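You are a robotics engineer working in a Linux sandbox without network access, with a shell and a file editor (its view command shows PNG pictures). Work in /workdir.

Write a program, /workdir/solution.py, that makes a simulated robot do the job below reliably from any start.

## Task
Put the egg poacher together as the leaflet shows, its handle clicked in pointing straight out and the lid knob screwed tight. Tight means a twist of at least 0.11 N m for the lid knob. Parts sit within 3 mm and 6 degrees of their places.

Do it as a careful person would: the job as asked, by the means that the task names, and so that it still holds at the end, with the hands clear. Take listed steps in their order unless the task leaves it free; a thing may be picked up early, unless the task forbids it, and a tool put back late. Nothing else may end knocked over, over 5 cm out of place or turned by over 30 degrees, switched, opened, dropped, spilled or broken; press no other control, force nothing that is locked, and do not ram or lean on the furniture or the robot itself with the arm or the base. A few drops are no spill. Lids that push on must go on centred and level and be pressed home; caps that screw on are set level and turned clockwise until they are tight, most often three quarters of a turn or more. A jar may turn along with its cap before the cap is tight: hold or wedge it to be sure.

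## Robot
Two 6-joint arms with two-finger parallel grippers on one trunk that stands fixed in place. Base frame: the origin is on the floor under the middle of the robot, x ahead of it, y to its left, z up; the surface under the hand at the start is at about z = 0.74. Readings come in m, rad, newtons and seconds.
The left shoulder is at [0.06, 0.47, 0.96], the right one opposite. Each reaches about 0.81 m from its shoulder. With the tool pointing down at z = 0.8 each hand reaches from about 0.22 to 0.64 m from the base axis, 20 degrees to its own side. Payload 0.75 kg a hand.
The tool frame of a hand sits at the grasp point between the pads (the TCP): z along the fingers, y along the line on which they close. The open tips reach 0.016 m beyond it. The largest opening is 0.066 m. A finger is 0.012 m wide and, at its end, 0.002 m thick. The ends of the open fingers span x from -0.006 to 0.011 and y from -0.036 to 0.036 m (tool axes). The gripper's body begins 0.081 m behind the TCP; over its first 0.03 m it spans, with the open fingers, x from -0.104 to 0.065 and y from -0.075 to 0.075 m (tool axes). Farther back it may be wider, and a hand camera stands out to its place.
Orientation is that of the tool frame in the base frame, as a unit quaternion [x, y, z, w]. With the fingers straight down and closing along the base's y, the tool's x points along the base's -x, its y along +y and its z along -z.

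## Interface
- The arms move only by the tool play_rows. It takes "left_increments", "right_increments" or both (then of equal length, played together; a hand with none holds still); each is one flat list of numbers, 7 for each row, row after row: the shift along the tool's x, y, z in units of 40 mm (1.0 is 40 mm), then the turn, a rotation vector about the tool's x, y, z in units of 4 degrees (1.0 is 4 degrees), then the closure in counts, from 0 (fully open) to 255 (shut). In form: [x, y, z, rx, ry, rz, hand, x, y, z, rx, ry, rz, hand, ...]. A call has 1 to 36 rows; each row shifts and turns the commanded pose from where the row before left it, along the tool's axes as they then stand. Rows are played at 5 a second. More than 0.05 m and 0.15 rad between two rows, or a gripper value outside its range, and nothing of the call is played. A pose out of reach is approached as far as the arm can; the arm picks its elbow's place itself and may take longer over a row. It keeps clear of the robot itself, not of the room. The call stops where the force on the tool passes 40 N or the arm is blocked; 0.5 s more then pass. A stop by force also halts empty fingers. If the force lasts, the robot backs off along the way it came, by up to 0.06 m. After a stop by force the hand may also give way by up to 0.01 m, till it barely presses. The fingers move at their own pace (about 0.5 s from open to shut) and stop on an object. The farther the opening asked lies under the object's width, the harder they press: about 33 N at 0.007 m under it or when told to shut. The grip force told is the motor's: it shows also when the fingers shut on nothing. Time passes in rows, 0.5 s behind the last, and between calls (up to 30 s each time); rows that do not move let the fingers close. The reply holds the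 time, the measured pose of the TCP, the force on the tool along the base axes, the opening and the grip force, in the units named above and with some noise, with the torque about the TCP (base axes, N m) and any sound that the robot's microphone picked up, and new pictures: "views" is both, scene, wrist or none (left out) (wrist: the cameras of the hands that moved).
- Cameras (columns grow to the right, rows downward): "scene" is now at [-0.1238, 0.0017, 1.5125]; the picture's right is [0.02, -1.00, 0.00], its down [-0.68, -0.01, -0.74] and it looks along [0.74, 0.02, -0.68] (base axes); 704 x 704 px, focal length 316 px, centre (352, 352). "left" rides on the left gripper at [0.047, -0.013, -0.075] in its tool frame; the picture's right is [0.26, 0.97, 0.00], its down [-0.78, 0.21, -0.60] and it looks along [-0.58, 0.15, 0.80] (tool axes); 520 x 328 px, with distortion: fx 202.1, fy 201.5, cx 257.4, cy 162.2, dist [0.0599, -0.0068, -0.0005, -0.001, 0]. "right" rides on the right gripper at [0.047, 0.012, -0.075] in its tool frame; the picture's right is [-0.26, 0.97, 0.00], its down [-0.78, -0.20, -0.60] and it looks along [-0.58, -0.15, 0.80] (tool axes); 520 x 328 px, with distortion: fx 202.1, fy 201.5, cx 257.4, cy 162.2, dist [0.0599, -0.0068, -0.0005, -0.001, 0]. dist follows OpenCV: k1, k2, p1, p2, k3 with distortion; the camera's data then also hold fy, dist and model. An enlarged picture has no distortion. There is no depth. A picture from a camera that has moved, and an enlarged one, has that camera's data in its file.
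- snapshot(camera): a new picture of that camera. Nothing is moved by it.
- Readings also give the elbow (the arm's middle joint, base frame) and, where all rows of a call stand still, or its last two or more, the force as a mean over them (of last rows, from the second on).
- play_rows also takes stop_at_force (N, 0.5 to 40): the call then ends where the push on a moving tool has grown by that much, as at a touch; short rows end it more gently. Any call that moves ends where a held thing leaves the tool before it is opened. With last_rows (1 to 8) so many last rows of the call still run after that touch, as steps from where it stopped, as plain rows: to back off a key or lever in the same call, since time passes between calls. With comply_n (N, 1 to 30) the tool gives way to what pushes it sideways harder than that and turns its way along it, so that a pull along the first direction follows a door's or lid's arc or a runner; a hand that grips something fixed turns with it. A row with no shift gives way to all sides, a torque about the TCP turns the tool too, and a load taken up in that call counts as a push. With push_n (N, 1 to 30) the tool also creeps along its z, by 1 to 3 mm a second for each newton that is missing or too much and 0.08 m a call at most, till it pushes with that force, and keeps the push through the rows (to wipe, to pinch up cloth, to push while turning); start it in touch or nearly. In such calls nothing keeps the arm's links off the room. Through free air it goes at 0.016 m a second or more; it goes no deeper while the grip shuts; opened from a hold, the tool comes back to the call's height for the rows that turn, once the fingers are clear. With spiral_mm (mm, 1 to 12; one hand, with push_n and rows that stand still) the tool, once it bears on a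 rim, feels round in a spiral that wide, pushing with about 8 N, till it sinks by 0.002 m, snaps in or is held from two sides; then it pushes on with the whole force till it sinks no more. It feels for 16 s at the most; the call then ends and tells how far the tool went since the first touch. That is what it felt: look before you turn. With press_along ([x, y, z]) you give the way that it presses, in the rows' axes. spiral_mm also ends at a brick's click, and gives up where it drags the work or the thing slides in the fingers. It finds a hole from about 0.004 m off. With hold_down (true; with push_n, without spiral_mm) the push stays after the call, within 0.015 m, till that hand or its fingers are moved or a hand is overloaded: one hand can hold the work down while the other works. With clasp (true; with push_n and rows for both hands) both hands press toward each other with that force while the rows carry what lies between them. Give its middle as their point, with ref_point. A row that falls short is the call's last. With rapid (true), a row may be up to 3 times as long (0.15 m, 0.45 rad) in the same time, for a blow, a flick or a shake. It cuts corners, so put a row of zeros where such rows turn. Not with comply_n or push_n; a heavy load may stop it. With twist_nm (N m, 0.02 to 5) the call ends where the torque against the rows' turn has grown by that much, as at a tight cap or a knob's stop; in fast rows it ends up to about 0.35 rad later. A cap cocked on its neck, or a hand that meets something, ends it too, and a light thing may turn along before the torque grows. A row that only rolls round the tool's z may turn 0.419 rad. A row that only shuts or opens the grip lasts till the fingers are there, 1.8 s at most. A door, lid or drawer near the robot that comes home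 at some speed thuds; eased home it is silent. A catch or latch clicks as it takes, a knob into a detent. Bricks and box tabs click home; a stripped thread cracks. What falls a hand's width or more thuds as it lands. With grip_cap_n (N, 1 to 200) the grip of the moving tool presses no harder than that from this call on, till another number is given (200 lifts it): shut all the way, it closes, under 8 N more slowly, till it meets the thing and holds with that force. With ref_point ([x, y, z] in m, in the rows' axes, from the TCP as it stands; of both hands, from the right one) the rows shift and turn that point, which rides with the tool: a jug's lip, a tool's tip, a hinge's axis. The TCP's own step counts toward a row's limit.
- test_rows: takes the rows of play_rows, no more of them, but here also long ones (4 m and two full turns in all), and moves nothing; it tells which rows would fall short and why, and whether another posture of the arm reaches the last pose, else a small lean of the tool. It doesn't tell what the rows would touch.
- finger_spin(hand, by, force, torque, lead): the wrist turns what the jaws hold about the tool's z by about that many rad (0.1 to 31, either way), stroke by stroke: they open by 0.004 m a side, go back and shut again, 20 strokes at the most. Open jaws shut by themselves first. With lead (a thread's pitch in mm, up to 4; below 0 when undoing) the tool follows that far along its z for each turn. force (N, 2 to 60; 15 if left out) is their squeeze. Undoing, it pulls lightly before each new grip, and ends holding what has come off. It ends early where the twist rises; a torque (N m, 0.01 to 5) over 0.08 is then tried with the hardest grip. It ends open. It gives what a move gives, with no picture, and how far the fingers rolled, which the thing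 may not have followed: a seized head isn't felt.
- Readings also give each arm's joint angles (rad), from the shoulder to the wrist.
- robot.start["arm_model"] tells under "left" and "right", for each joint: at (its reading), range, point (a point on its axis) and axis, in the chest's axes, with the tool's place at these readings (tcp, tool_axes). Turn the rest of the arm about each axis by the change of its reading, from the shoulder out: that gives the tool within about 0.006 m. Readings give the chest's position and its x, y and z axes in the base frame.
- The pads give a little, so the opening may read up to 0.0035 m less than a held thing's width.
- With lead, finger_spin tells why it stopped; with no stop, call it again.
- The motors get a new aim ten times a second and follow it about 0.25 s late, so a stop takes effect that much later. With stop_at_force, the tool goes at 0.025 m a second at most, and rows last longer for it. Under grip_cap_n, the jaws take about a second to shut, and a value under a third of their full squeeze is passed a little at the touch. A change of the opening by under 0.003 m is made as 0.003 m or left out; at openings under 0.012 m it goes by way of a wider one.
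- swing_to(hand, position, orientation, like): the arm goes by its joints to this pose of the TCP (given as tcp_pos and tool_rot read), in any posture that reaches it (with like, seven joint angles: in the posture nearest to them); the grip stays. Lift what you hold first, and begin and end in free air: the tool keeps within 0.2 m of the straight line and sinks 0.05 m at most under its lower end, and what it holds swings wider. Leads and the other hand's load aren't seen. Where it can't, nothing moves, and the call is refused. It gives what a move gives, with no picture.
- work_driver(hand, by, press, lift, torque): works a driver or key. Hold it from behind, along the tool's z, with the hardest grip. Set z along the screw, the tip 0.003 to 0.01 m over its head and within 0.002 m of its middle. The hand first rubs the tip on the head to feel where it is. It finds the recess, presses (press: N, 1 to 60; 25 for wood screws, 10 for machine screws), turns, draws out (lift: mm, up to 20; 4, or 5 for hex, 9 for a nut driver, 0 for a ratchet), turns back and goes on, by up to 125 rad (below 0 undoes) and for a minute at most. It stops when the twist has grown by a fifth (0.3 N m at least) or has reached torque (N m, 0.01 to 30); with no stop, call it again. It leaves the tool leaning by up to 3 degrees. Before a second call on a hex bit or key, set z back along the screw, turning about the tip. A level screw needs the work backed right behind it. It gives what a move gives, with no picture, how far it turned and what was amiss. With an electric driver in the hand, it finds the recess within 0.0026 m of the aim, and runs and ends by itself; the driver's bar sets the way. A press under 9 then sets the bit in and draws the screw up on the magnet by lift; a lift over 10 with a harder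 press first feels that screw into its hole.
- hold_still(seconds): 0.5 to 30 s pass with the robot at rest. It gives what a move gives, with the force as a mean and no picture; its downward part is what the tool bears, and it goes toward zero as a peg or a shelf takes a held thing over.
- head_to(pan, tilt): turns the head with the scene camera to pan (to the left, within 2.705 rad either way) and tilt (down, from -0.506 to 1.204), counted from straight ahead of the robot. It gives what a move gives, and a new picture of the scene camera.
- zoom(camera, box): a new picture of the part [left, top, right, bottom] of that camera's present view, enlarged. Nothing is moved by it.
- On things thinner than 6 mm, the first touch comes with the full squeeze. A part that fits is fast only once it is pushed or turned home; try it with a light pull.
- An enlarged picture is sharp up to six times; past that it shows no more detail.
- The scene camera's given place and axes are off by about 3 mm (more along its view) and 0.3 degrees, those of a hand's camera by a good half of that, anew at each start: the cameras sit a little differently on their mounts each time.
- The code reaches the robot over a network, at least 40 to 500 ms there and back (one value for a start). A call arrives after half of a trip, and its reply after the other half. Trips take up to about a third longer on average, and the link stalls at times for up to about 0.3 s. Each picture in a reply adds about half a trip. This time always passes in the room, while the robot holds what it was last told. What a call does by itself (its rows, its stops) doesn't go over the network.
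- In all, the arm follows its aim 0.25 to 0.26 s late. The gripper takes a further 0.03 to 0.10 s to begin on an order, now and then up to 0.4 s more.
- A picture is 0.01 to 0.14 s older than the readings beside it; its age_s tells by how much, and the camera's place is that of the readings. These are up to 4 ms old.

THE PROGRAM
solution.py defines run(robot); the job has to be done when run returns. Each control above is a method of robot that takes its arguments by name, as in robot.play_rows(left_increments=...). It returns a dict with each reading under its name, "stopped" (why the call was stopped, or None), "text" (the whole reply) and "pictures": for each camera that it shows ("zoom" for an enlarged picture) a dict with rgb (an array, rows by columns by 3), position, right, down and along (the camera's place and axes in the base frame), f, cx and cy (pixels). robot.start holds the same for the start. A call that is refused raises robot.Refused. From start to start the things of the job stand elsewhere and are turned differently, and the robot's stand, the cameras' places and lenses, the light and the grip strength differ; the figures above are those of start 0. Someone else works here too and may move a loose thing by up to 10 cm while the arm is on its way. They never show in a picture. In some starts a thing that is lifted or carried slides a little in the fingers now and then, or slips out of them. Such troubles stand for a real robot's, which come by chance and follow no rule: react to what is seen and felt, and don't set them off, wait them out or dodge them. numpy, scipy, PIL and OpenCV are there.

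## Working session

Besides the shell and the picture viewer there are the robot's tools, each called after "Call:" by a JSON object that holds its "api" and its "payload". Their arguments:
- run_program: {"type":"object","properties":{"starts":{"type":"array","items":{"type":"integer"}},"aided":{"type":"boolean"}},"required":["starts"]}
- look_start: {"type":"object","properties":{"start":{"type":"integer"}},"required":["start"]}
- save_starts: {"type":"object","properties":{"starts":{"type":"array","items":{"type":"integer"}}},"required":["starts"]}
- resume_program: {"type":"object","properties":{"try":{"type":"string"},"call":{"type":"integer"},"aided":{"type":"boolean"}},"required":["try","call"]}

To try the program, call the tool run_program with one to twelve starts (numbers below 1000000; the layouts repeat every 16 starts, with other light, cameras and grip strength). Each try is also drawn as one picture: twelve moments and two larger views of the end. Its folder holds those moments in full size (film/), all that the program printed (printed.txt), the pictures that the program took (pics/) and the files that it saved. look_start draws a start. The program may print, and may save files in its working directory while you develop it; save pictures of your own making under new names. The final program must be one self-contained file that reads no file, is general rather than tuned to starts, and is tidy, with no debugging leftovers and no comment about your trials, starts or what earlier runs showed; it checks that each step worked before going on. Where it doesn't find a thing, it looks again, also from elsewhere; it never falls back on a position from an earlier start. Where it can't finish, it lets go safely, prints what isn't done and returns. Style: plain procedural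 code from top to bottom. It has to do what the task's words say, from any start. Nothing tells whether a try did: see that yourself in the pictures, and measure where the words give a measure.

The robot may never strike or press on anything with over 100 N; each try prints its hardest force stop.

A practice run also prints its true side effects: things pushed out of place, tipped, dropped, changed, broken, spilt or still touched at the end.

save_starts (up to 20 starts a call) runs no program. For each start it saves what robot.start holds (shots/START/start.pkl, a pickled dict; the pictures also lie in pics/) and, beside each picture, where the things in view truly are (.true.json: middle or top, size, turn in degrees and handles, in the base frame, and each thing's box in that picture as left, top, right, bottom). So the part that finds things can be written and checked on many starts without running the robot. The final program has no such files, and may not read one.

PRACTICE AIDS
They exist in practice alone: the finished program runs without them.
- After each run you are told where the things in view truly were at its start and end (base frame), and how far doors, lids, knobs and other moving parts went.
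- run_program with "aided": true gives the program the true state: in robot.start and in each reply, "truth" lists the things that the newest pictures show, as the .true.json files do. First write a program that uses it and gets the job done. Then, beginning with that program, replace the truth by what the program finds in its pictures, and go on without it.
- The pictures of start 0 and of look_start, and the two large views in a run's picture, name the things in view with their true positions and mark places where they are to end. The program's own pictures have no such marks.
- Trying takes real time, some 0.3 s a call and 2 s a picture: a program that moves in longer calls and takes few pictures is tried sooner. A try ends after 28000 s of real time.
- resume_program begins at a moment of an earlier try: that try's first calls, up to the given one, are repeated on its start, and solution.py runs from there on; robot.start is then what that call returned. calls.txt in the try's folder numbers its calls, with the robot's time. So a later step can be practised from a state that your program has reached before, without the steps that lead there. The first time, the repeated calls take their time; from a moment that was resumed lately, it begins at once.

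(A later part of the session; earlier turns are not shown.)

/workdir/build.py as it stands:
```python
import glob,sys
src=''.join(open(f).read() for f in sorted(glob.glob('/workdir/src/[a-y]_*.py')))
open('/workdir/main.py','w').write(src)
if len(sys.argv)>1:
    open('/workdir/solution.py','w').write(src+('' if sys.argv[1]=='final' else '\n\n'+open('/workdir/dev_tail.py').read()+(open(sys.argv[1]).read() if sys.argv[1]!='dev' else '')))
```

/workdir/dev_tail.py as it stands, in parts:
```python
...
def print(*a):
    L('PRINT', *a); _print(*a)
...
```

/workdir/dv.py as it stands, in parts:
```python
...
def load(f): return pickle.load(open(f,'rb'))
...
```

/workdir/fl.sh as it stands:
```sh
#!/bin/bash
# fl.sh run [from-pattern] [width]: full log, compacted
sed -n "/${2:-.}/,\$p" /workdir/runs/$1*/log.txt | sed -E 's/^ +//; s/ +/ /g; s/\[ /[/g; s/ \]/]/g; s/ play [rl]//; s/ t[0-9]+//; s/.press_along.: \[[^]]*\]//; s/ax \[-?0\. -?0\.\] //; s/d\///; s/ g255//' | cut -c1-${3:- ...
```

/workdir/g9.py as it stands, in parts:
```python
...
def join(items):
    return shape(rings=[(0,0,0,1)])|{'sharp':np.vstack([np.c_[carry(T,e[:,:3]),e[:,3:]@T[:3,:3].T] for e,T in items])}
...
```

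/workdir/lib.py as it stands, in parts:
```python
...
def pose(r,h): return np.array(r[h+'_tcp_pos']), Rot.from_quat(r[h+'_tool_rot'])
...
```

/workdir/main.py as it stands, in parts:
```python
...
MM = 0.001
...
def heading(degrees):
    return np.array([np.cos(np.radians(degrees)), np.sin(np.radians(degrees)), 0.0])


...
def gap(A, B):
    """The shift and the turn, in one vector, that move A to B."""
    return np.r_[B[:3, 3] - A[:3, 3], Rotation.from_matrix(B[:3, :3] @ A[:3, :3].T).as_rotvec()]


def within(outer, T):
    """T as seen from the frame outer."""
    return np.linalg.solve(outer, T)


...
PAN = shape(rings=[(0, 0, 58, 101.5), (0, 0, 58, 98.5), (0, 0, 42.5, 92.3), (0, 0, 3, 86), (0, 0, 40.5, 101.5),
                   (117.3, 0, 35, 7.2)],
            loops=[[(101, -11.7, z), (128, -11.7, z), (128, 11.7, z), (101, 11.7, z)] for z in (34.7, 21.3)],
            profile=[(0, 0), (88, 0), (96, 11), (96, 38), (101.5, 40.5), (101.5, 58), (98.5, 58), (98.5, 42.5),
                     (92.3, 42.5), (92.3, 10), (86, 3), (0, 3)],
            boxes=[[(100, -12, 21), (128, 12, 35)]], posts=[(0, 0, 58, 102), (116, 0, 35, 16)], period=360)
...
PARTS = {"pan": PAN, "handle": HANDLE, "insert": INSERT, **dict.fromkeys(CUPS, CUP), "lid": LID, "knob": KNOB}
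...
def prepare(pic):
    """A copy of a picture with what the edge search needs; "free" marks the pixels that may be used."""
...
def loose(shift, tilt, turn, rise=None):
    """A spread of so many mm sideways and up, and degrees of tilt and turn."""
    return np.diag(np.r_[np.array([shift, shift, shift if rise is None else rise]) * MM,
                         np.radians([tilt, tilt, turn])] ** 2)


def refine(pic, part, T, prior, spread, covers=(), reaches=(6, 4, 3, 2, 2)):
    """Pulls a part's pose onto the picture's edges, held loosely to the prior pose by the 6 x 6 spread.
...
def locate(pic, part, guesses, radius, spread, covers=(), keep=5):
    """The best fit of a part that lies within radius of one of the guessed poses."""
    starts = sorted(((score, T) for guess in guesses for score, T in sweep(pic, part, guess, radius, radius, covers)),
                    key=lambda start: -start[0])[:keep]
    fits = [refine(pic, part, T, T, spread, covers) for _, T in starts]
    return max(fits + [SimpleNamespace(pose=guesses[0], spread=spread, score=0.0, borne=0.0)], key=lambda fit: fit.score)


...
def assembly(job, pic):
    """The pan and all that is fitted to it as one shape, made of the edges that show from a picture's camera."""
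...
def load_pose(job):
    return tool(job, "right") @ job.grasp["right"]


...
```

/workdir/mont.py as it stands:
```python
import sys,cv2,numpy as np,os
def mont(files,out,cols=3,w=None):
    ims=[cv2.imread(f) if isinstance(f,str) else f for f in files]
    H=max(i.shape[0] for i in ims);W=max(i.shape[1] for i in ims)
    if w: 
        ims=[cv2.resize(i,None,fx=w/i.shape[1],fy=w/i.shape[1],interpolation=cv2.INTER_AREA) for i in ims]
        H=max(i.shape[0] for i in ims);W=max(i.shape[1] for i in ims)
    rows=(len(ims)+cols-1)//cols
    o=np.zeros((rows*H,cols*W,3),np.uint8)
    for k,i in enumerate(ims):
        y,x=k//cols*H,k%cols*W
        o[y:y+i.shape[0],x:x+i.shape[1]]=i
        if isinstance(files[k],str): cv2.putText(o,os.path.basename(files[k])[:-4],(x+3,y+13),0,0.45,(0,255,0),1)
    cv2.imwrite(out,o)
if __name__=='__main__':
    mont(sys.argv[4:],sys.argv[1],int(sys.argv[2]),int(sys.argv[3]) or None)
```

```bash
cd /workdir && python3 build.py && cat > t15.py <<'E'
from dv import *
import glob,sys
from multiprocessing import Pool
def one(f):
    d=load(f); job=SimpleNamespace(**d['job']); job.now=d['now']; pic=prepare(d['pic'])
    last=job.surveyed['pan'][0]; name=job.held['right']
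    ld=last@within(job.places['pan'],load_pose(job)); cov=[(PARTS[name],ld)]
    sp=loose(5,.05,1,.1)
    a=locate(pic,assembly(job,pic),[last],6*MM,sp,cov)
    mem=[(PARTS[o],a.pose@s) for o,s in job.seated.items()]
    b=refine(pic,PAN,a.pose,a.pose,loose(1.5,.05,1,.1),cov+mem,(4,3,2,2))
    g=lambda T:np.round(gap(last,T)[[0,1,5]]*[1000,1000,57],1)
    t=[t for t in d['truth'] if t['name'].endswith('pan')]
    tr=''
    if t:
        t=t[0]; c=np.array(t['centre'])-heading(t['yaw'])*0.01325; tr=np.round((last[:3,3]-c)[:2]*1000,1)
    return f"{f[9:17]} {f.split('/')[-1][:3]} {name:7s} old{g(d['T'])} asm{g(a.pose)} {a.score:.2f} alone{g(b.pose)} {b.score:.2f} surv-truth{tr}"
fs=sorted(glob.glob('runs/024_start[49]/d/*spot*.pkl')+glob.glob('runs/024_start10/d/*spot*.pkl'))
with Pool(8) as p: print('\n'.join(p.map(one,fs)))
E
nproc; python3 t15.py
```

```text
2
start10/ 030 handle  old[0.  0.  0.1] asm[0.  0.  0.1] 0.70 alone[0.  0.  0.1] 0.70 surv-truth[-4.5 -2. ]
start10/ 035 handle  old[-0.2 -5.  -0.7] asm[-0.2 -5.  -0.7] 0.67 alone[-0.2 -5.  -0.8] 0.68 surv-truth[-5.   3.1]
start10/ 039 handle  old[-1.1  3.7 -0.7] asm[-1.1  3.7 -0.7] 0.66 alone[-1.1  3.7 -0.9] 0.67 surv-truth[-4.  -5.9]
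start10/ 064 insert  old[-0.   0.2 -0.2] asm[ 0.1  0.1 -0.4] 0.71 alone[ 0.   0.1 -0.2] 0.70 surv-truth[-4.9 -2.1]
start10/ 072 cup 3   old[-0.   0.1  0.3] asm[0.  0.1 0.1] 0.74 alone[0.  0.1 0.3] 0.74 surv-truth[-4.1 -2.1]
start10/ 080 cup 2   old[ 0.2 -0.2 -0.8] asm[-0.1 -0.3 -0.9] 0.75 alone[ 0.2 -0.2 -0.8] 0.78 surv-truth[-4.3 -1.7]
start10/ 097 cup 4   old[ 0.2  0.3 -0.2] asm[0.1 0.2 0.1] 0.68 alone[ 0.2  0.3 -0.2] 0.73 surv-truth[-4.3 -2.3]
start10/ 115 cup 1   old[ 0.  -0.  -0.1] asm[0.1 0.1 0.1] 0.72 alone[ 0.  -0.  -0.2] 0.76 surv-truth[-4.4 -1.7]
start10/ 118 cup 1   old[-0.  -0.  -0.1] asm[0.  0.1 0. ] 0.73 alone[-0.  -0.  -0.1] 0.73 surv-truth[-4.4 -1.7]
start10/ 129 lid     old[-2.4 -1.3  0.1] asm[-0.4 -1.   0.3] 0.63 alone[-2.3 -1.3  0.9] 0.75 surv-truth[-2.  -0.3]
start10/ 142 lid     old[-1.9 -0.3 -0.3] asm[-1.6 -0.2  0.9] 0.73 alone[-1.8 -0.3  0.7] 0.79 surv-truth[-2.4 -1.3]
start10/ 150 knob    old[-0.3 -0.4 -0.3] asm[-0.1  0.2  0. ] 0.73 alone[-0.2 -0.4 -0.3] 0.71 surv-truth[-4.2 -0.9]
start4/d 019 handle  old[ 0. -0.  0.] asm[ 0. -0.  0.] 0.71 alone[ 0. -0.  0.] 0.71 surv-truth[0.7 2.3]
start4/d 033 insert  old[-0.1  0.1 -0.5] asm[-0.1  0.  -0.3] 0.71 alone[-0.1  0.  -0.5] 0.69 surv-truth[0.5 2.8]
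start4/d 041 cup 4   old[1.3 0.5 1.2] asm[ 0.6 -0.2  0.1] 0.62 alone[1.3 0.5 0.1] 0.70 surv-truth[-0.8  2.4]
start4/d 050 cup 1   old[-0.3  0.2 -0.2] asm[-0.1  0.1  0. ] 0.73 alone[-0.3  0.2 -0.2] 0.76 surv-truth[0.8 2.6]
start4/d 053 cup 1   old[-0.2  0.4 -0.1] asm[ 1.6  1.  -0.4] 0.52 alone[-0.2  0.4 -0.2] 0.77 surv-truth[0.8 2.6]
start4/d 062 cup 2   old[-3.  -0.2 -1.1] asm[-0.1  0.   0. ] 0.60 alone[-0.7  0.2 -0.2] 0.37 surv-truth[3.6 3.1]
start4/d 073 cup 2   old[-2.9 -0.3 -1.1] asm[-0.1 -0.  -0.1] 0.58 alone[-0.6  0.1 -0.2] 0.38 surv-truth[3.5 3.2]
start4/d 084 cup 2   old[-2.8 -0.2 -1.1] asm[-0.2 -0.  -0. ] 0.62 alone[-0.6  0.1 -0.2] 0.37 surv-truth[3.5 3.2]
start4/d 095 cup 2   old[-2.7 -0.2 -1.1] asm[-0.3 -0.1 -0.2] 0.56 alone[-1.8 -0.   0.4] 0.52 surv-truth[3.4 3.1]
start4/d 106 cup 2   old[-2.6 -0.2 -0.3] asm[-0.4 -0.2 -0.2] 0.59 alone[-2.6 -0.3  0.8] 0.75 surv-truth[3.3 3.1]
start4/d 117 cup 2   old[-2.3 -0.1 -1. ] asm[-2.2 -0.1 -0.7] 0.57 alone[-2.3 -0.1 -1. ] 0.77 surv-truth[3.1 3. ]
start4/d 121 cup 2   old[-2.3 -0.1 -1. ] asm[ 0.1  0.4 -0.2] 0.61 alone[-0.   0.4 -0.1] 0.40 surv-truth[3.1 3. ]
start4/d 139 cup 3   old[-2.4 -0.2 -0.6] asm[-2.3 -0.1 -0.5] 0.56 alone[-2.4 -0.2 -0.7] 0.75 surv-truth[3.1 3.2]
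start4/d 150 lid     old[-0.1  0.3 -0.2] asm[-0.7 -0.   0.2] 0.75 alone[-0.1  0.3 -0.2] 0.80 surv-truth[0.7 2.6]
start4/d 158 knob    old[ 0.3  0.  -0.2] asm[-0.  -0.2  0. ] 0.73 alone[ 0.5 -0.  -0.3] 0.81 surv-truth[0.  3.1]
start9/d 024 handle  old[ 0.1  0.1 -0. ] asm[ 0.1  0.1 -0. ] 0.71 alone[ 0.1  0.1 -0. ] 0.71 surv-truth[-3.2  2.8]
start9/d 038 insert  old[-0.2 -0.1 -0.6] asm[-0.1 -0.2 -0.2] 0.68 alone[-0.1 -0.2 -0.1] 0.66 surv-truth[-2.7  2.3]
start9/d 042 insert  old[ 1.1  0.9 -0.6] asm[ 1.1  0.9 -0.3] 0.69 alone[ 1.1  0.9 -0.6] 0.68 surv-truth[-4.   1.3]
start9/d 046 insert  old[-1.9 -7.1 -0.2] asm[ 0.6 -6.   0.3] 0.44 alone[ 0.7 -5.9  0. ] 0.38 surv-truth[-0.5  9.3]
start9/d 050 insert  old[ -8.7 -12.6  -0. ] asm[ 0.6 -5.9  0.3] 0.38 alone[ 0.5 -6.2  0.6] 0.34 surv-truth[ 6.  15.3]
start9/d 054 insert  old[ -7.6 -11.7   0.4] asm[ 2.1 -4.6  0.2] 0.41 alone[ 2.  -4.9  0.2] 0.40 surv-truth[ 5.  14.3]
start9/d 058 insert  old[ -7.6 -11.7   0.4] asm[ 2.5 -1.2  0. ] 0.39 alone[ 2.5 -1.1  0. ] 0.36 surv-truth[ 4.  14.3]
start9/d 068 insert  old[ 0.  -0.1  0. ] asm[ 0.  -0.  -0.3] 0.70 alone[ 0.  -0.1  0. ] 0.69 surv-truth[-3.2  2.7]
start9/d 083 cup 3   old[ 0.7 -0.3 -0.3] asm[ 0.2  0.3 -0. ] 0.70 alone[ 0.7 -0.2 -0.2] 0.78 surv-truth[-4.1  2.9]
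start9/d 091 cup 4   old[ 1.7 -0.5  0.1] asm[ 1.7 -0.2  0.2] 0.61 alone[ 1.7 -0.5  0.7] 0.72 surv-truth[-3.9  3.2]
start9/d 108 cup 1   old[ 0.2  0.  -0. ] asm[0.1 0.1 0. ] 0.73 alone[ 0.2  0.1 -0. ] 0.70 surv-truth[-2.6  2.4]
start9/d 126 cup 2   old[ 0.1 -0.3  0.3] asm[ 0.1 -0.1 -0. ] 0.80 alone[ 0.1 -0.3 -0.1] 0.74 surv-truth[-2.9  3. ]
start9/d 137 lid     old[-2.2 -1.   0.3] asm[-1.1  1.5 -0.8] 0.54 alone[-1.2  1.7 -0.9] 0.44 surv-truth[-0.7  3.6]
start9/d 147 knob    old[-4.3 -0.5  0. ] asm[0.2 0.2 0. ] 0.50 alone[0.2 0.2 0. ] 0.53 surv-truth[1.5 3.3]
start9/d 157 knob    old[-2.9 -0.6  0.8] asm[-1.5 -0.2  0.5] 0.50 alone[-1.6  0.1  0.3] 0.44 surv-truth[-0.1  3.2]
start9/d 167 lid     old[-2.2 -2.2  0.1] asm[ 0.7 -0.2 -1.1] 0.60 alone[ 0.5  0.  -0.8] 0.44 surv-truth[-0.1  4.6]
start9/d 180 lid     old[-2.7 -1.8  0.5] asm[-0.9  0.5 -0.1] 0.61 alone[-1.6  0.8  0.1] 0.46 surv-truth[-0.2  4.2]
start9/d 193 lid     old[-1.5 -2.4  0.5] asm[ 0.3 -0.1 -0.1] 0.60 alone[-0.2  0.1  0. ] 0.43 surv-truth[-1.4  4.8]
start9/d 207 lid     old[-1.4 -2.4  0.5] asm[ 0.3 -0.  -0. ] 0.59 alone[-0.2  0.1  0. ] 0.44 surv-truth[-1.2  4.8]
start9/d 220 lid     old[-1.3 -2.4  0.5] asm[-1.2  0.6  0.3] 0.56 alone[-0.9  0.5  0.4] 0.46 surv-truth[-1.2  4.8]
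start9/d 233 lid     old[-1.6 -2.5  0. ] asm[ 0.1 -0.1 -0. ] 0.61 alone[-0.3  0.   0. ] 0.42 surv-truth[-1.2  4.7]
```

```bash
cd /workdir && for r in runs/02[2-4]*; do awk -v r=$r '/> put_on/{n=$3} /off seat/{ if (n=="lid"||n=="insert") print substr(r,6), n, $0}' $r/log.txt | sed -E 's/ +/ /g'; done; echo; for r in runs/024*; do awk -v r=$r '/> put_on/{n=$3} /> sink/{ if (n=="lid"||n=="insert"||n=="handle") {getline; print substr(r,6), n, $0}} /STATE/{n=""}' $r/log.txt | sed -E 's/ +/ /g; s/#.*->//; s/F\[.*//'; done
```

```text
022_start1 insert off seat True [ 0.9 -0.1 -0.2 0.7 -0.2 -0.3]
022_start1 insert off seat True [ 0.9 -0.1 -0.2 0.7 -0.2 -0.3]
022_start2 insert off seat True [-0.7 -1.2 0.4 0.7 -0.3 1.2]
022_start2 insert off seat True [-0.7 -1.2 0.4 0.7 -0.3 1.2]
022_start2 lid off seat True [ 1.3 -0.6 1. 0.6 -0.4 0.3]
022_start3 insert off seat True [-1.3 -0.5 -0.2 0.2 0. 0. ]
022_start3 insert off seat True [-1.3 -0.5 -0.2 0.2 0. 0. ]
022_start3 lid off seat True [ 1. 0.2 0.5 0.1 -0.3 0.3]
024_start1 insert off seat False [ 3. -0.9 8. -4.9 3.1 -1.9]
024_start1 insert off seat True [ 3. 1.6 -1.5 -4.4 2.5 -3. ]
024_start1 lid off seat True [-0.3 0.6 0.7 0.1 -0.2 0. ]
024_start10 insert off seat True [ 0.2 -1.5 0.8 0.8 0.3 1. ]
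024_start10 insert off seat True [ 0.2 -1.5 0.8 0.8 0.3 1. ]
024_start10 lid off seat True [ 0.6 -1.9 -0.3 0.3 0.6 0.8]
024_start4 insert off seat True [-1.2 0.5 -0.5 0.4 -0.2 -0.2]
024_start4 insert off seat True [-1.2 0.5 -0.5 0.4 -0.2 -0.2]
024_start4 lid off seat True [ 0.8 0.9 3.1 0.2 -0.2 0.1]
024_start5 insert off seat True [-1.4 0.4 -0.3 0.2 -0.3 0.1]
024_start5 insert off seat True [-1.4 0.4 -0.3 0.2 -0.3 0.1]
024_start5 lid off seat True [-0.3 0.1 -0.3 0.1 -0.1 -0. ]
024_start6 insert off seat True [0.8 2.5 0.4 1.2 0.2 0.6]
024_start6 insert off seat True [0.8 2.5 0.4 1.2 0.2 0.6]
024_start6 lid off seat True [1. 0.9 0.5 0.2 0. 0.4]
024_start8 insert off seat True [ 0.7 -1.1 0.3 0.9 -0.1 -0.3]
024_start8 insert off seat True [ 0.7 -1.1 0.3 0.9 -0.1 -0.3]
024_start8 lid off seat True [ 0.2 1. 1.1 -0. -0.4 0. ]
024_start9 insert off seat False [ 2.4 2.6 17.3 0.6 -1.4 0.1]
024_start9 insert off seat False [ 3.2 3. 12.8 8.6 -6.7 0.3]
024_start9 insert off seat False [-0.5 -3.2 16.4 0.1 -0.5 0.3]
024_start9 insert off seat False [-1.7 -6.2 9.4 4.9 -4.2 0.7]
024_start9 insert off seat False [ 1.7 -7.3 16.9 0.2 -0.3 0.6]
024_start9 insert off seat False [ 4. -17.5 17.1 -0.2 0.2 -1.6]
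024_start9 insert off seat False [-4.6 -7.6 17. 0.1 -0.1 -0.1]
024_start9 insert off seat False [ 0.4 -1.4 15.5 7.9 -4.4 -1. ]
024_start9 insert off seat False [ 1.2 -1.5 17.6 0.4 0.2 -0.5]
024_start9 insert off seat False [ 4.4 -11.4 17.5 0.1 -0.1 -0.4]
024_start9 insert off seat True [-0.1 -0.7 1.2 0.1 -0.2 -0.2]
024_start9 insert off seat True [-0.1 -0.7 1.2 0.1 -0.2 -0.2]
024_start9 lid off seat True [ 5.5 -0.8 2.4 1.4 -4.2 0.4]

024_start1 handle  [ 486.2 -247.3 819.4] yaw 98.3 ax [-0.4 -0.4] 
024_start1 insert  [ 465.1 -139. 842.7] yaw 69.8 ax [-10.8 -32.6] 
024_start1 lid  [ 470.8 -134.1 867.4] yaw 22.8 ax [1.9 0. ] 
024_start10 handle  [ 522.6 -381.3 813.1] yaw 91.1 ax [ 0.7 -53.6] 
024_start10 handle  [ 524.3 -366.7 825.1] yaw 90.2 ax [ 0.3 -35.2] 
024_start10 handle  [ 521.7 -368.1 815.6] yaw 91.0 ax [ 0.8 -35.7] 
024_start10 insert  [ 531. -247.3 841.4] yaw 61.6 ax [ -8.5 -14. ] 
024_start10 lid  [434.4 4.5 816.9] yaw 48.2 ax [-17. -12.6] 
024_start10 lid  [ 530.7 -250.4 869.5] yaw 45.3 ax [-5. -1.5] 
024_start4 handle  [ 494.7 -367.4 822.8] yaw 93.1 ax [ 0.3 -0.2] 
024_start4 insert  [ 495.2 -249.5 842. ] yaw 77.1 ax [ -7.3 -32.2] 
024_start4 lid  [ 499.2 -247.4 865.1] yaw 2.0 ax [-16.9 1.8] 
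024_start5 handle  [ 517.2 -399.7 821.8] yaw 88.2 ax [ -0.1 -10.6] 
024_start5 insert  [ 521.4 -284.4 840.2] yaw 42.7 ax [-13. -13.8] 
024_start5 lid  [ 657.5 -555.2 819. ] yaw -15.8 ax [-20.2 4.6] 
024_start5 lid  [ 511.6 -286.8 869. ] yaw 10.3 ax [-12.2 -3.1] 
024_start6 handle  [ 467.9 -262.3 819.3] yaw 85.4 ax [ 1.2 24.6] 
024_start6 handle  [ 613.1 -323.7 789.5] yaw -121.8 ax [-14.8 -25.3] 
024_start6 handle  [ 502.2 -262.7 821.3] yaw 103.4 ax [-3.9 8.4] 
024_start6 insert  [ 470.7 -168.1 844.2] yaw 77.6 ax [ -6.2 -30. ] 
024_start6 lid  [ 466.5 -159.1 871.5] yaw 14.5 ax [-7.3 -5. ] 
024_start8 handle  [ 490.5 -250.3 821.6] yaw 99.9 ax [ 1. -0.4] 
024_start8 insert  [ 468.3 -142.7 842.3] yaw 87.0 ax [ -0.2 -34.8] 
024_start8 lid  [ 646.6 -446.6 812.7] yaw 119.5 ax [-5.1 9.2] 
024_start8 lid  [ 459.1 -141.6 866.8] yaw 3.2 ax [-11.8 -1.6] 
024_start9 handle  [ 455. -255.1 824. ] yaw 90.6 ax [1. 0.3] 
024_start9 insert  [ 463.2 -135.8 841.5] yaw 58.9 ax [-20.4 -36.1] 
024_start9 insert  [ 463.3 -137.4 840.6] yaw 58.1 ax [-12.5 -23.9] 
024_start9 insert  [ 467.2 -139.9 838.6] yaw 56.6 ax [ -5.4 -12.2] 
024_start9 insert  [ 461.3 -139.4 837.9] yaw 59.2 ax [ -4.4 -11. ] 
024_start9 insert  [ 468.1 -131.4 836.6] yaw 60.7 ax [-0.5 -4.1] 
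024_start9 insert  [ 662.7 -259.9 788.7] yaw -12.1 ax [-12.8 -4.1] 
024_start9 insert  [ 451.4 -151.5 840.3] yaw 17.6 ax [-11.3 -3.9] 
024_start9 lid  [ 451.6 -146.9 869.9] yaw 17.7 ax [2.6 0.2] 
024_start9 lid  [ 616.1 -310.6 814. ] yaw -120.1 ax [-1.8 -3.8] 
024_start9 lid  [ 620.9 -307. 819. ] yaw 14.7 ax [-2. -1.5] 
024_start9 lid  [ 623.8 -306.7 815.6] yaw 14.7 ax [-2.7 -1.6] 
024_start9 lid  [ 620.6 -307.9 817.5] yaw 14.6 ax [-1.8 -2.1] 
024_start9 lid  [ 612.5 -315.5 814. ] yaw 14.7 ax [-2.1 -1.4] 
024_start9 lid  [ 621.3 -306.7 818.8] yaw 14.9 ax [-2.3 -1.9] 
```

```bash
cd /workdir && ./fl.sh 024_start6 'click_in_handle' 170 | grep -v '^> \(sight\|lower\|is_in\)' | sed -n '1,135p' | cut -c1-165
```

```text
> click_in_handle
> put_on handle
> fetch handle
#166 n21 d[-57.3 318.1 -223.1] g0 -> [469.7 -267.5 902.2] yaw 87.0 ax [1. 18.3] F[-6.8 -5.4 -0.2] M[0.12 -0.09 0.02] op 65.7 
033_see_pan score 0.72 [475.6 -150.6 750.6] yaw -92.5 moved [1.5 1.1 -9.6] [0. 0. -0.3] lean [1.9 -1.8]
#168 n4 d[0.7 4.1 -27.3] g0 -> [472.2 -261.5 878.7] yaw 87.1 ax [0. 17.3] F[0.3 0. 2.3] M[-0.13 0.09 -0.02] op 65.7 
034_see_pan score 0.74 [474.8 -150.4 751.] yaw -93.7 moved [-0.8 0.2 0.3] [0. 0. -1.3] lean [2.1 -1.9]
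> take_hold right handle 
#170 n14 d[59.6 96. -24.5] g0 -> [578.8 -213. 853.] yaw 152.9 ax [-15.6 10.2] F[-10. -5.6 -0.2] M[0.1 -0.08 0.02] op 65.7 
035_see_handle score 0.80 [599.3 -231.5 754.] yaw -26.7 ax [2.4 2.6] moved [-4.4 1.5 -11.4] [1.1 0.3 0.4] lean [2.1 -1.9]
#172 n5 d[14.6 -8.3 -27.5] g0 -> [592.9 -223.7 826.9] yaw 152.8 ax [-16.1 9.4] F[-8.8 -4.5 1.7] M[-0.14 0.06 -0.05] op 65.7 
036_see_handle score 0.69 [598.9 -230.4 752.8] yaw -26.9 ax [3.9 0.6] moved [-0.4 1.2 -1.2] [2. 1.5 -0.3] lean [2.1 -1.9]
#174 n4 d[0. 0. 0.] g106 -> [593.7 -222.3 826.6] yaw 153.3 ax [-16.2 9.] F[-3.8 -2.2 1.7] M[-0.1 0.05 -0.03] op 38.7 
#175 n3 d[5.5 -2.2 -12.1] g106 -> [599. -227. 815.3] yaw 152.5 ax [-15.1 7.5] F[-8.1 -4.4 1.1] M[-0.12 0.11 -0.04] op 38.7 
#176 n3 d[-0.1 1.1 -9.1] g106 -> [598.4 -225.7 805.5] yaw 152.5 ax [-14.8 7.5] F[-9. -4.2 1.2] M[-0.12 0.12 -0.01] op 38.7 
#177 n2 d[-0.2 -0.5 -6.1] g106 -> [601.3 -223.3 802.2] yaw 152.5 ax [-15.3 6.5] F[-0.7 -0.2 2.3] M[-0.09 0.09 0.] op 38.7 
#178 n2 d[-3.1 -3. -5.1] g106 -> [597. -225.9 793.8] yaw 152.8 ax [-14.7 6.8] F[3.8 2.1 0.7] M[-0.01 0.14 -0.04] op 38.7 
#179 n2 d[0.1 -0.9 -2.6] g106 -> [597. -226. 792.4] yaw 152.8 ax [-14.7 6.8] F[3.2 1.9 0.5] M[0. 0.13 -0.04] op 38.7 
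#180 n2 d[-0. -0.9 -2.5] g106 -> [597.6 -227.1 791.1] yaw 152.8 ax [-14.7 6.8] F[-5.1 -2.9 1.] M[0.09 -0.06 0.02] op 38.7 
#181 n2 d[-0.6 -0.2 -2.5] g106 -> [597.5 -227.5 789.2] yaw 152.8 ax [-14.7 6.8] F[1.3 1.9 2.1] M[-0.01 0.13 -0.02] op 38.7 
#182 n2 d[-0.7 -0.1 -2.5] g106 -> [597.7 -227.5 788.7] yaw 152.8 ax [-14.8 7.] F[0.8 0.5 1.5] M[0.04 0.13 -0.07] op 38.7 
#183 n2 d[-0.8 -0.1 -2.5] g106 -> [596.9 -228. 785.6] yaw 152.8 ax [-14.8 6.8] F[1.4 1.1 1.6] M[-0.03 0.16 -0.04] op 38.7 
short [0.4 -0.3 0.5]
#184 n4 d[0. 0. 0.] -> [596.4 -228.5 785.1] yaw 152.7 ax [-14.7 6.8] F[-2.6 -1.6 3.3] M[0.01 -0.06 0.] op 21.6 
#185 n7 d[-7.3 -3.9 55.3] -> [585.4 -235. 820.5] yaw 152.8 ax [-13.2 7.7] F[10.3 6.3 -4.5] M[0.07 -0.08 0.07] op 21.6 
#186 n3 d[2. 1.5 19.6] -> [587.1 -234.1 838.9] yaw 153.1 ax [-14.5 6.9] F[9.8 5.7 -3.6] M[-0.04 0.05 0.] op 21.6 
037_load_handle score 0.77 grasp changed [-1.5 -0. -0.9] [0.1 -1.4 -0.5]
#188 n15 d[-100.1 47.8 38.1] -> [474.4 -259.3 885.6] yaw 84.7 ax [0.4 18.3] F[7.6 5.2 -3.] M[0.18 -0.08 0.01] op 21.6 
> spot_pan 0.0060
038_spot_pan score 0.70 0.70 [-0.1 0. 0.]
039_load_handle score 0.74 grasp changed [-1.1 0.1 -0.7] [-0.4 -5.8 0.6]
#191 n3 d[-1.6 0.4 -12.] -> [470.9 -258.6 883.6] yaw 85.4 ax [0.5 22.7] F[-6.6 -5.1 -0.8] M[0.21 -0.08 0.06] op 21.6 
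#192 n3 d[1.3 0.2 -12.] -> [473.1 -259.5 871.9] yaw 85.4 ax [0.9 23.9] F[-7.1 -4.5 -1.] M[0.18 0.05 -0.03] op 21.6 
#193 n3 d[-1.5 0.5 -12.] -> [473.6 -257.3 864.4] yaw 85.5 ax [0.4 23.9] F[0.6 1.9 1.6] M[0.02 0.16 -0.07] op 21.6 
#194 n3 d[-2.9 -2.1 -12.] -> [470.9 -258.7 852.2] yaw 85.4 ax [1.1 24.5] F[1.9 0.7 1.1] M[0.01 0.18 -0.07] op 21.6 
#195 n3 d[-1.2 -1.3 -9.4] -> [470.4 -259.2 842.3] yaw 85.6 ax [1. 24.6] F[1.5 1.1 1.8] M[0.02 0.14 -0.06] op 21.6 
#196 n2 d[-1.3 -1.3 -6.4] -> [469.1 -260.1 835.9] yaw 85.7 ax [1.2 24.8] F[1. 0.9 1.8] M[0.01 0.11 -0.08] op 21.6 
#197 n2 d[-0.5 -0.6 -4.5] -> [468.6 -260.5 831.7] yaw 85.7 ax [1.2 24.8] F[1.3 1.3 1.4] M[0.03 0.13 -0.09] op 21.6 
#198 n2 d[-0.3 -0.4 -3.2] -> [468.4 -260.8 828.8] yaw 85.8 ax [1.3 24.8] F[1.6 0.7 1.4] M[0. 0.15 -0.06] op 21.6 
#199 n2 d[-0.3 -0.3 -2.5] -> [468.1 -261.2 826.3] yaw 85.8 ax [1.2 24.8] F[1.9 1.1 2.4] M[0.03 0.12 -0.07] op 21.6 
#200 n2 d[-0.3 -0.1 -2.5] -> [467.5 -261.3 823.3] yaw 85.7 ax [1.3 24.7] F[2.3 1.2 1.5] M[0.03 0.14 -0.08] op 21.6 
#201 n2 d[-0.1 -0.2 -2.5] -> [468.1 -261.6 820.5] yaw 85.6 ax [1.2 24.5] F[1.8 1.6 0.6] M[-0.09 0.04 0.01] op 21.6 
short [0.6 -0.1 -0.4]
> sink right 0.0244
#202 n2 d[-0.2 -0.2 -2.5] -> [467.9 -262.3 819.3] yaw 85.4 ax [1.2 24.6] F[0.7 1.7 0.9] M[-0.11 0.07 0.] op 21.6 
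#203 n2 d[-0.2 -0.2 -2.5] -> [467.3 -262.8 815.9] yaw 85.4 ax [1.3 24.6] F[0.6 1.3 2.] M[0.01 0.14 -0.07] op 21.6 
#204 n2 d[-0.2 -0.2 -2.5] -> [466.5 -261.9 814.6] yaw 85.4 ax [1.1 24.5] F[2.2 1.5 4.3] M[0.01 0.15 -0.09] op 21.6 
#205 n2 d[-0.2 -0.2 -2.5] -> [466.5 -261.1 811.1] yaw 85.6 ax [1. 24.4] F[1.7 2.1 2.7] M[0.04 0.12 -0.04] op 21.6 
#206 n2 d[-0.2 -0.2 -2.5] -> [466.3 -261. 808.8] yaw 85.6 ax [1. 24.4] F[1.5 1.7 1.9] M[-0.01 0.06 -0.05] op 21.6 
#207 n2 d[-0.2 -0.2 -2.5] -> [466.2 -260.4 808.] yaw 85.5 ax [0.9 24.5] F[1.4 2.6 4.7] M[-0.25 0.15 -0.07] op 21.6 
#208 n2 d[-0.2 -0.2 -2.5] -> [466.2 -260.5 806.5] yaw 85.6 ax [0.8 24.5] F[2.2 3. 4.2] M[-0.36 0.1 -0.09] op 21.6 
#209 n2 d[-0.2 -0.2 -2.5] -> [466. -260.3 805.3] yaw 85.4 ax [0.5 24.5] F[3.9 3.8 8.8] M[-0.05 0.04 -0.06] op 21.6 
off seat True [-1.2 1.3 0.8 0.1 -0.6 0.3]
off seat True [-1.2 1.3 0.8 0.1 -0.6 0.3]
#210 n8 d[0. 0. 0.] -> [466.2 -260.3 805.2] yaw 85.4 ax [0.4 24.6] F[0.4 2. 14.7] M[0.16 0.16 -0.12] op 21.6 {'push_n': 14, } 
#211 n8 d[0. 0. 0.] -> [466.4 -260.3 805.] yaw 85.4 ax [0.4 24.6] F[-4.4 -2. 21.1] M[0.13 0.27 -0.14] op 21.6 {'push_n': 20, } 
#212 n8 d[0. 0. 0.] -> [466.5 -260.4 805.] yaw 85.6 ax [0.2 24.6] F[-7.4 -3. 26.7] M[0.16 0.29 -0.05] op 21.6 {'push_n': 25, } 
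#213 n8 d[0. 0. 0.] -> [466.9 -260.3 804.8] yaw 85.6 ax [0. 24.6] F[-13.9 -7.6 31.2] M[0.23 0.05 0.] op 21.3 {'push_n': 30, } 
#214 n8 d[0. 0. 0.] -> [467.7 -260.6 804.6] yaw 85.8 ax [0. 24.6] F[-15.7 -7.4 31.6] M[0.42 -0.06 0.15] op 21.3 {'push_n': 30, } 
PRINT Mishap: the handle does not click in
> clear_hands
#215 n7 d[2.4 0.7 49.9] -> [459.7 -265.2 816.2] yaw 86.1 ax [2.7 25.3] F[2.6 1.7 -4.8] M[0.12 -0.15 0.05] op 21.6 
#216 n5 d[7.3 4.5 38.6] -> [467.8 -263.5 853.2] yaw 85.7 ax [0.7 24.8] F[-0.5 0.5 -4.9] M[0.2 -0.07 0.] op 21.6 
040_load_handle score 0.80 grasp changed [0.2 0.1 0.4] [-0.3 0.9 -0.1]
> set_down right [616. -318.9 752.] yaw 60.0 ax [0. 0.]
#218 n36 d[-42.7 -59. -28.] -> [615. -317.1 900.1] yaw -113.5 ax [-14.5 -24.4] F[-10. -2. -1.] M[-0.1 -0.13 -0.03] op 21.6 
#219 n4 d[5.7 -1.1 -47.3] -> [624.3 -317.3 859.4] yaw -119.3 ax [-15.6 -26.] F[0.9 -0.4 2.] M[-0.1 0.11 0.08] op 21.6 
041_load_handle score 0.59 grasp changed [0.4 0.3 -0.1] [0.3 -0.8 -1.4]
#221 n3 d[-4. -5.5 -11.9] -> [620.4 -320.6 848.1] yaw -121.2 ax [-15. -25.5] F[1.7 0.3 1.3] M[0.02 0.16 0.08] op 21.6 
#222 n3 d[-1.4 -2.8 -12.] -> [619.4 -325.3 835.4] yaw -122.0 ax [-15.2 -25.2] F[2.3 0. 1.7] M[0.05 0.14 0.06] op 21.6 
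#223 n3 d[-1.9 1.3 -12.] -> [617.6 -325.7 823.1] yaw -122.2 ax [-15.1 -25.1] F[0.7 -0.1 1.9] M[-0.09 0.14 0.06] op 21.6 
#224 n3 d[-1.3 1.5 -9.7] -> [617.1 -323.8 814.] yaw -122.3 ax [-15.1 -25.1] F[1.5 0. 2.2] M[-0.11 0.14 0.09] op 21.6 
#225 n2 d[-1.5 -0.4 -6.9] -> [615.3 -324.2 806.] yaw -121.8 ax [-14.6 -24.9] F[-1. -0.1 1.3] M[-0.1 0.04 0.04] op 21.6 
#226 n2 d[-0.4 -0. -4.5] -> [614.6 -323.6 801.5] yaw -121.8 ax [-14.7 -25.1] F[2.6 0.3 0.] M[-0.11 0.13 0.09] op 21.6 
#227 n2 d[-0.2 -0.5 -3.2] -> [614.5 -323.5 798.1] yaw -121.8 ax [-14.7 -25.1] F[1.1 0.7 2.3] M[-0.05 0.13 0.11] op 21.6 
#228 n2 d[-0.3 -0.6 -2.5] -> [614.2 -323.4 796.9] yaw -121.7 ax [-14.8 -25.1] F[1.7 0.8 1.4] M[-0.08 0.12 0.1] op 21.6 
#229 n2 d[-0.2 -0.7 -2.5] -> [613.3 -323.4 794.2] yaw -121.6 ax [-14.7 -25.2] F[0.3 0.3 1.3] M[-0.08 0.16 0.09] op 21.6 
#230 n2 d[0.2 -0.7 -2.5] -> [613.5 -323.5 792.] yaw -121.7 ax [-14.8 -25.3] F[1.7 0.7 1.3] M[-0.09 0.16 0.11] op 21.6 
short [-0.2 0.9 1.1]
> sink right 0.0240
#231 n2 d[-0.3 -0. -2.5] -> [613.1 -323.7 789.5] yaw -121.8 ax [-14.8 -25.3] F[1.8 0. 1.4] M[-0.07 0.09 0.11] op 21.6 
#232 n2 d[-0.3 -0. -2.5] -> [613.3 -324. 787.] yaw -121.8 ax [-14.8 -25.3] F[1.5 0.1 1.8] M[-0.07 0.14 0.07] op 21.6 
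#233 n2 d[-0.3 -0. -2.5] -> [613.9 -323.7 786.3] yaw -121.6 ax [-14.9 -25.5] F[-0.5 0.5 4.] M[-0.08 -0.04 0.04] op 21.6 
#234 n2 d[-0.3 -0. -2.5] -> [614. -323.8 786.2] yaw -121.7 ax [-14.9 -25.7] F[-2.4 -0.5 6.7] M[-0.07 0.06 0.04] op 21.6 
> let_go right
#235 n2 d[0. 0. 5.] -> [613.9 -323.8 786.3] yaw -121.7 ax [-14.9 -25.7] F[-0.6 1. 3.] M[0.01 -0.18 -0.13] op 21.6 
#236 n4 d[0. 0. 0.] g110 -> [613.6 -324.7 786.1] yaw -121.6 ax [-14.8 -25.9] F[1.3 1.2 1.] M[-0.07 -0.09 -0.01] op 37.5 
#237 n10 d[8.8 1.2 69.4] g110 -> [611.2 -324.4 834.6] yaw -122.2 ax [-12.7 -25.8] F[0.3 -0.7 -4.3] M[0.07 -0.14 -0.04] op 37.5 
> survey
STATE 237 real 444s
#238 n26 d[-72.5 -371.1 298.7] g0 -> [220.3 -579.5 1052.4] yaw -0.0 ax [-5.4 -1.] F[3.1 -2.5 1.8] M[-0.07 -0.14 -0.02] op 65.7 
> examine pan 
042_exam_pan score 0.65 [506.2 -90.9 760.3] yaw -75.2 0.64
> examine handle 
043_exam_handle score 0.82 [623.5 -318.3 752.9] yaw 63.7 ax [1.7 4.9] 0.82
> shift cup 3 
> take_hold right cup 3 
#242 n26 d[13.6 509.3 -207.8] g0 -> [368.4 -89.5 849.7] yaw 27.9 ax [0.2 -1.3] F[-5.3 -5.5 0.3] M[-0.05 0.02 0.] op 65.7 
044_see_cup3 score 0.82 [351.1 -52.8 742.7] yaw -65.0 moved [-2.9 5.6 -2.8] [0. 0. -3.8] lean [2.1 -2.]
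#244 n4 d[0.5 14.5 -20.3] g0 -> [369.3 -76.2 829.8] yaw 24.4 ax [0.3 -2.6] F[-4.6 -6.1 0.6] M[-0.15 0.05 0.1] op 65.7 
045_see_cup3 score 0.82 [351.1 -52.4 742.5] yaw -62.5 moved [0. 0.4 -0.2] [0. 0. 2.5] lean [2.1 -2.2]
#246 n4 d[0. 0. 0.] g181 -> [369.6 -75.7 829.2] yaw 24.4 ax [0.4 -2.6] F[-4.4 -6.6 0.] M[0.09 -0.15 0.04] op 19.5 
#247 n3 d[0.4 2.1 -12.] g181 -> [370.8 -71.2 820.9] yaw 25.5 ax [-0. -3.4] F[-2.3 -1.5 2.1] M[-0.08 0.13 0.01] op 19.5 
#248 n3 d[-1.1 -2.6 -9.6] g181 -> [370. -72. 811.6] yaw 26.5 ax [0.3 -3.1] F[-0.8 -1.4 1.9] M[0.09 -0.13 0.] op 19.5 
#249 n2 d[-0.8 -2.4 -6.8] g181 -> [369.3 -73.1 805.7] yaw 26.7 ax [0.1 -3.] F[1. 1.9 1.9] M[-0.1 0.07 -0.05] op 19.5 
#250 n2 d[-0.4 -1.7 -5.] g181 -> [368.3 -74.6 801.5] yaw 26.8 ax [0.1 -3.] F[0.8 1.3 2.6] M[-0.14 0.07 0.02] op 19.5 
#251 n2 d[0.1 -0.6 -3.8] g181 -> [368.3 -74.7 797.2] yaw 26.8 ax [0.1 -3.] F[1. 1. 2.2] M[-0.14 0.07 -0.01] op 19.5 
#252 n2 d[0. -0.7 -2.5] g181 -> [368.1 -75.5 794.1] yaw 26.8 ax [0.2 -3.] F[0.6 0.3 2.1] M[-0.1 0.02 0.] op 19.5 
#253 n2 d[-0. -0.3 -2.5] g181 -> [368.8 -78. 790.4] yaw 26.3 ax [0.3 -2.4] F[-2.2 -3.3 1.4] M[0.13 -0.04 -0.03] op 19.5 
#254 n2 d[-0.7 1.2 -2.5] g181 -> [368.4 -77.5 787.3] yaw 26.6 ax [0.3 -2.3] F[0.3 -0.6 1.5] M[-0.13 0.04 0.06] op 19.5 
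short [0.4 -1.4 -1.7]
#255 n4 d[0. 0. 0.] -> [367.2 -77. 787.2] yaw 26.4 ax [0.7 -2.4] F[-3.9 -5.3 3.] M[0.15 -0.06 -0.03] op 2.4 
#256 n7 d[-5.6 -7.1 55.2] -> [361.3 -85. 830.8] yaw 26.5 ax [1.3 -1.7] F[5.4 7.2 -3.6] M[0.14 -0.02 -0.02] op 2.4 
#257 n3 d[-0.3 0. 11.4] -> [360.5 -85.8 842.] yaw 27.0 ax [0.9 -2.4] F[6.2 7.6 -2.7] M[-0.07 0.07 0.] op 2.4 
046_load_cup3 score 0.80 grasp changed [-0.5 -0.1 0.1] [0.1 -0.2 0.1]
> set_down right [338. -52. 740.] yaw -45.0 ax [0. 0.]
#259 n9 d[-1.2 20.2 -1.7] -> [367.3 -62.7 855.3] yaw 44.2 ax [-0.5 -4.] F[0.6 1. 3.] M[-0.07 0.16 -0.03] op 2.4 
047_load_cup3 score 0.78 grasp changed [0. -0. 0.] [0. 0.1 0.]
#261 n3 d[-2.8 -2.2 -11.9] -> [364.3 -64.5 842.4] yaw 44.2 ax [0.3 -3.] F[0.7 1.4 3.3] M[-0.15 0.04 0.05] op 2.4 
#262 n3 d[-0.8 -1.5 -12.] -> [362.8 -66. 830.2] yaw 44.2 ax [0.3 -3.] F[1. 1.4 2.9] M[-0.12 0.05 0.02] op 2.4 
#263 n3 d[-0.2 -1.2 -11.2] -> [361.9 -67.2 819.] yaw 44.2 ax [0.3 -3.] F[0.5 1.6 2.4] M[-0.15 0.04 0.01] op 2.4 
#264 n2 d[0. -0.8 -7.9] -> [360.5 -69. 809.] yaw 44.2 ax [0.9 -2.2] F[-0.9 -1.6 2.1] M[-0.12 0.04 0.03] op 2.4 
#265 n2 d[1. 0.4 -4.9] -> [362.1 -67. 805.4] yaw 44.3 ax [0.6 -3.2] F[0. 0.2 1.9] M[-0.09 -0.05 -0.01] op 2.4 
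#266 n2 d[-0.6 -1.4 -3.8] -> [361.5 -68.1 802.] yaw 44.2 ax [0.5 -3.4] F[1.7 0.6 2.7] M[-0.13 0.04 0.02] op 2.4 
#267 n2 d[-0.3 -0.8 -2.8] -> [360.1 -70.2 796.6] yaw 44.2 ax [0.9 -2.8] F[-2.1 -3. 1.] M[0.1 -0.06 0.] op 2.4 
#268 n2 d[0.5 0.4 -2.5] -> [360.6 -70.3 795.4] yaw 44.2 ax [0.9 -2.7] F[-1.8 -1.8 2.2] M[-0.08 0.16 -0.03] op 2.4 
#269 n2 d[0.1 0.4 -2.5] -> [360.6 -69.8 793.6] yaw 44.2 ax [0.8 -2.9] F[-0.7 -1.1 2.2] M[-0.06 0.14 -0.06] op 2.4 
short [-0.2 -0.1 0.9]
> sink right 0.0240
#270 n2 d[-0.2 -0.2 -2.5] -> [360.5 -69.9 790.4] yaw 44.2 ax [0.9 -2.7] F[-1.3 -0.9 2.3] M[-0.11 0.11 -0.03] op 2.4 
#271 n2 d[-0.2 -0.2 -2.5] -> [361.4 -69.1 788.8] yaw 44.2 ax [0.7 -2.9] F[0.1 -0.7 1.5] M[-0.11 0.1 -0.03] op 2.4 
#272 n2 d[-0.2 -0.2 -2.5] -> [361.5 -69.2 787.7] yaw 44.2 ax [0.6 -3.1] F[1.4 1.3 1.8] M[-0.08 0.09 -0.04] op 2.4 
#273 n2 d[-0.2 -0.2 -2.5] -> [362. -69.3 787.3] yaw 44.2 ax [0.6 -3.1] F[0. 0.5 7.3] M[-0.16 0.25 -0.01] op 2.4 
#274 n2 d[-0.2 -0.2 -2.5] -> [362.4 -69.3 787.] yaw 44.3 ax [0.4 -3.2] F[1.1 1.5 13.] M[-0.22 0.37 0.04] op 2.4 
> let_go right
```

```bash
cd /workdir && python3 - <<'E'
import json,glob
for s in range(16):
    f=glob.glob(f'shots/{s}/pics/*scene*.true.json')[0]
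    d=json.load(open(f)); th=d['things'] if isinstance(d,dict) else d
    if s==0: print([t['name'] for t in th]); print([t for t in th if 'leaf' in t['name']])
    print(s,[(t['name'][-12:],t.get('centre') or t.get('top'),t.get('size'),t.get('yaw'),t.get('tilt')) for t in th if any(k in t['name'] for k in('leaf','board'))])
E
grep -c 'not where it was' runs/024*/log.txt; grep -h 'PRINT' runs/02[234]*/log.txt | sed -E 's/^ +//' | sort | uniq -c | sort -rn
```

```text
['poacher insert', 'poaching cup', 'poaching cup', 'poaching cup', 'poaching cup', 'glass poacher lid', 'lid knob', 'pan handle', 'beech pastry board', 'poacher pan']
[]
0 [('pastry board', [0.55, -0.12, 0.756], [0.86, 0.32, 0.032], -90.0, 0)]
1 [('pastry board', [0.55, -0.07, 0.756], [0.86, 0.32, 0.032], -90.0, 0)]
2 [('pastry board', [0.55, -0.12, 0.756], [0.86, 0.32, 0.032], -90.0, 0)]
3 [('pastry board', [0.55, -0.12, 0.756], [0.86, 0.32, 0.032], -90.0, 0)]
4 [('pastry board', [0.55, -0.17, 0.756], [0.86, 0.32, 0.032], -90.0, 0)]
5 [('pastry board', [0.6, -0.22, 0.756], [0.86, 0.32, 0.032], -90.0, 0)]
6 [('pastry board', [0.55, -0.07, 0.756], [0.86, 0.32, 0.032], -90.0, 0)]
7 [('pastry board', [0.55, -0.07, 0.756], [0.86, 0.32, 0.032], -90.0, 0)]
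8 [('pastry board', [0.55, -0.07, 0.756], [0.86, 0.32, 0.032], -90.0, 0)]
9 [('pastry board', [0.55, -0.17, 0.756], [0.86, 0.32, 0.032], -90.0, 0)]
10 [('pastry board', [0.55, -0.12, 0.756], [0.86, 0.32, 0.032], -90.0, 0)]
11 [('pastry board', [0.55, -0.07, 0.756], [0.86, 0.32, 0.032], -90.0, 0)]
12 [('pastry board', [0.55, -0.12, 0.756], [0.86, 0.32, 0.032], -90.0, 0)]
13 [('pastry board', [0.55, -0.12, 0.756], [0.86, 0.32, 0.032], -90.0, 0)]
14 [('pastry board', [0.55, -0.17, 0.756], [0.86, 0.32, 0.032], -90.0, 0)]
15 [('pastry board', [0.55, -0.12, 0.756], [0.86, 0.32, 0.032], -90.0, 0)]
runs/024_start1/log.txt:0
runs/024_start10/log.txt:0
runs/024_start4/log.txt:0
runs/024_start5/log.txt:0
runs/024_start6/log.txt:0
runs/024_start7/log.txt:0
runs/024_start8/log.txt:0
runs/024_start9/log.txt:0
     24 PRINT Mishap: the pan has been moved
     11 PRINT Mishap: the pan is not to be seen
     10 PRINT Mishap: the cup 3 is not where it was
      8 PRINT The egg poacher is put together.
      5 PRINT Mishap: the handle does not click in
      2 PRINT Not done: the handle is not fitted; the insert is not fitted; the cup 1 is not fitted; the cup 2 is not fitted; the cup 3 is not fitted; the cup 4 is not fitted; the lid is not fitted; the knob is not fitted; the knob is not tight
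      2 PRINT Mishap: the right hand was stopped: stopped in row 7 (right hand): the held thing left the tool; the commanded pose is now the measured one
      2 PRINT Mishap: the right hand was stopped: stopped in row 5 (right hand): the held thing left the tool; the commanded pose is now the measured one
      2 PRINT Mishap: the right hand has lost its grip on the knob
      2 PRINT Mishap: the right hand does not get down to the cup 1
      1 PRINT While clearing the hands: the right hand was stopped: stopped in row 4 (right hand): the held thing left the tool; the commanded pose is now the measured one
      1 PRINT While clearing the hands: the right hand was stopped: stopped in row 3 (right hand): the force on the tool passed its limit at 40 N (the readings are from after the stop); the commanded pose is now the measured one
      1 PRINT Not done: the lid is not fitted; the knob is not fitted; the knob is not tight
      1 PRINT Not done: the cup 3 is not fitted; the lid is not fitted; the knob is not fitted; the knob is not tight
      1 PRINT Mishap: the right hand was stopped: stopped in row 7 (right hand): the force on the tool passed its limit at 40 N (the readings are from after the stop); the commanded pose is now the measured one
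      1 PRINT Mishap: the right hand was stopped: stopped in row 6 (right hand): the held thing left the tool; the commanded pose is now the measured one
      1 PRINT Mishap: the right hand was stopped: stopped in row 3 (right hand): the force on the tool passed its limit at 40 N (the readings are from after the stop); the commanded pose is now the measured one
      1 PRINT Mishap: the right hand has missed the pan
      1 PRINT Mishap: the right hand does not get down to the insert
      1 PRINT Mishap: the right hand does not get down to the handle
      1 PRINT Mishap: the left hand was stopped: stopped in row 7 (left hand): the held thing left the tool; the commanded pose is now the measured one
      1 PRINT Mishap: the left hand was stopped: stopped in row 4 (left hand): the held thing left the tool; the commanded pose is now the measured one
      1 PRINT Mishap: the left hand does not get down to the insert
      1 PRINT Mishap: the insert does not go into its seat
      1 PRINT Mishap: the cup 3 does not show in the right hand
```

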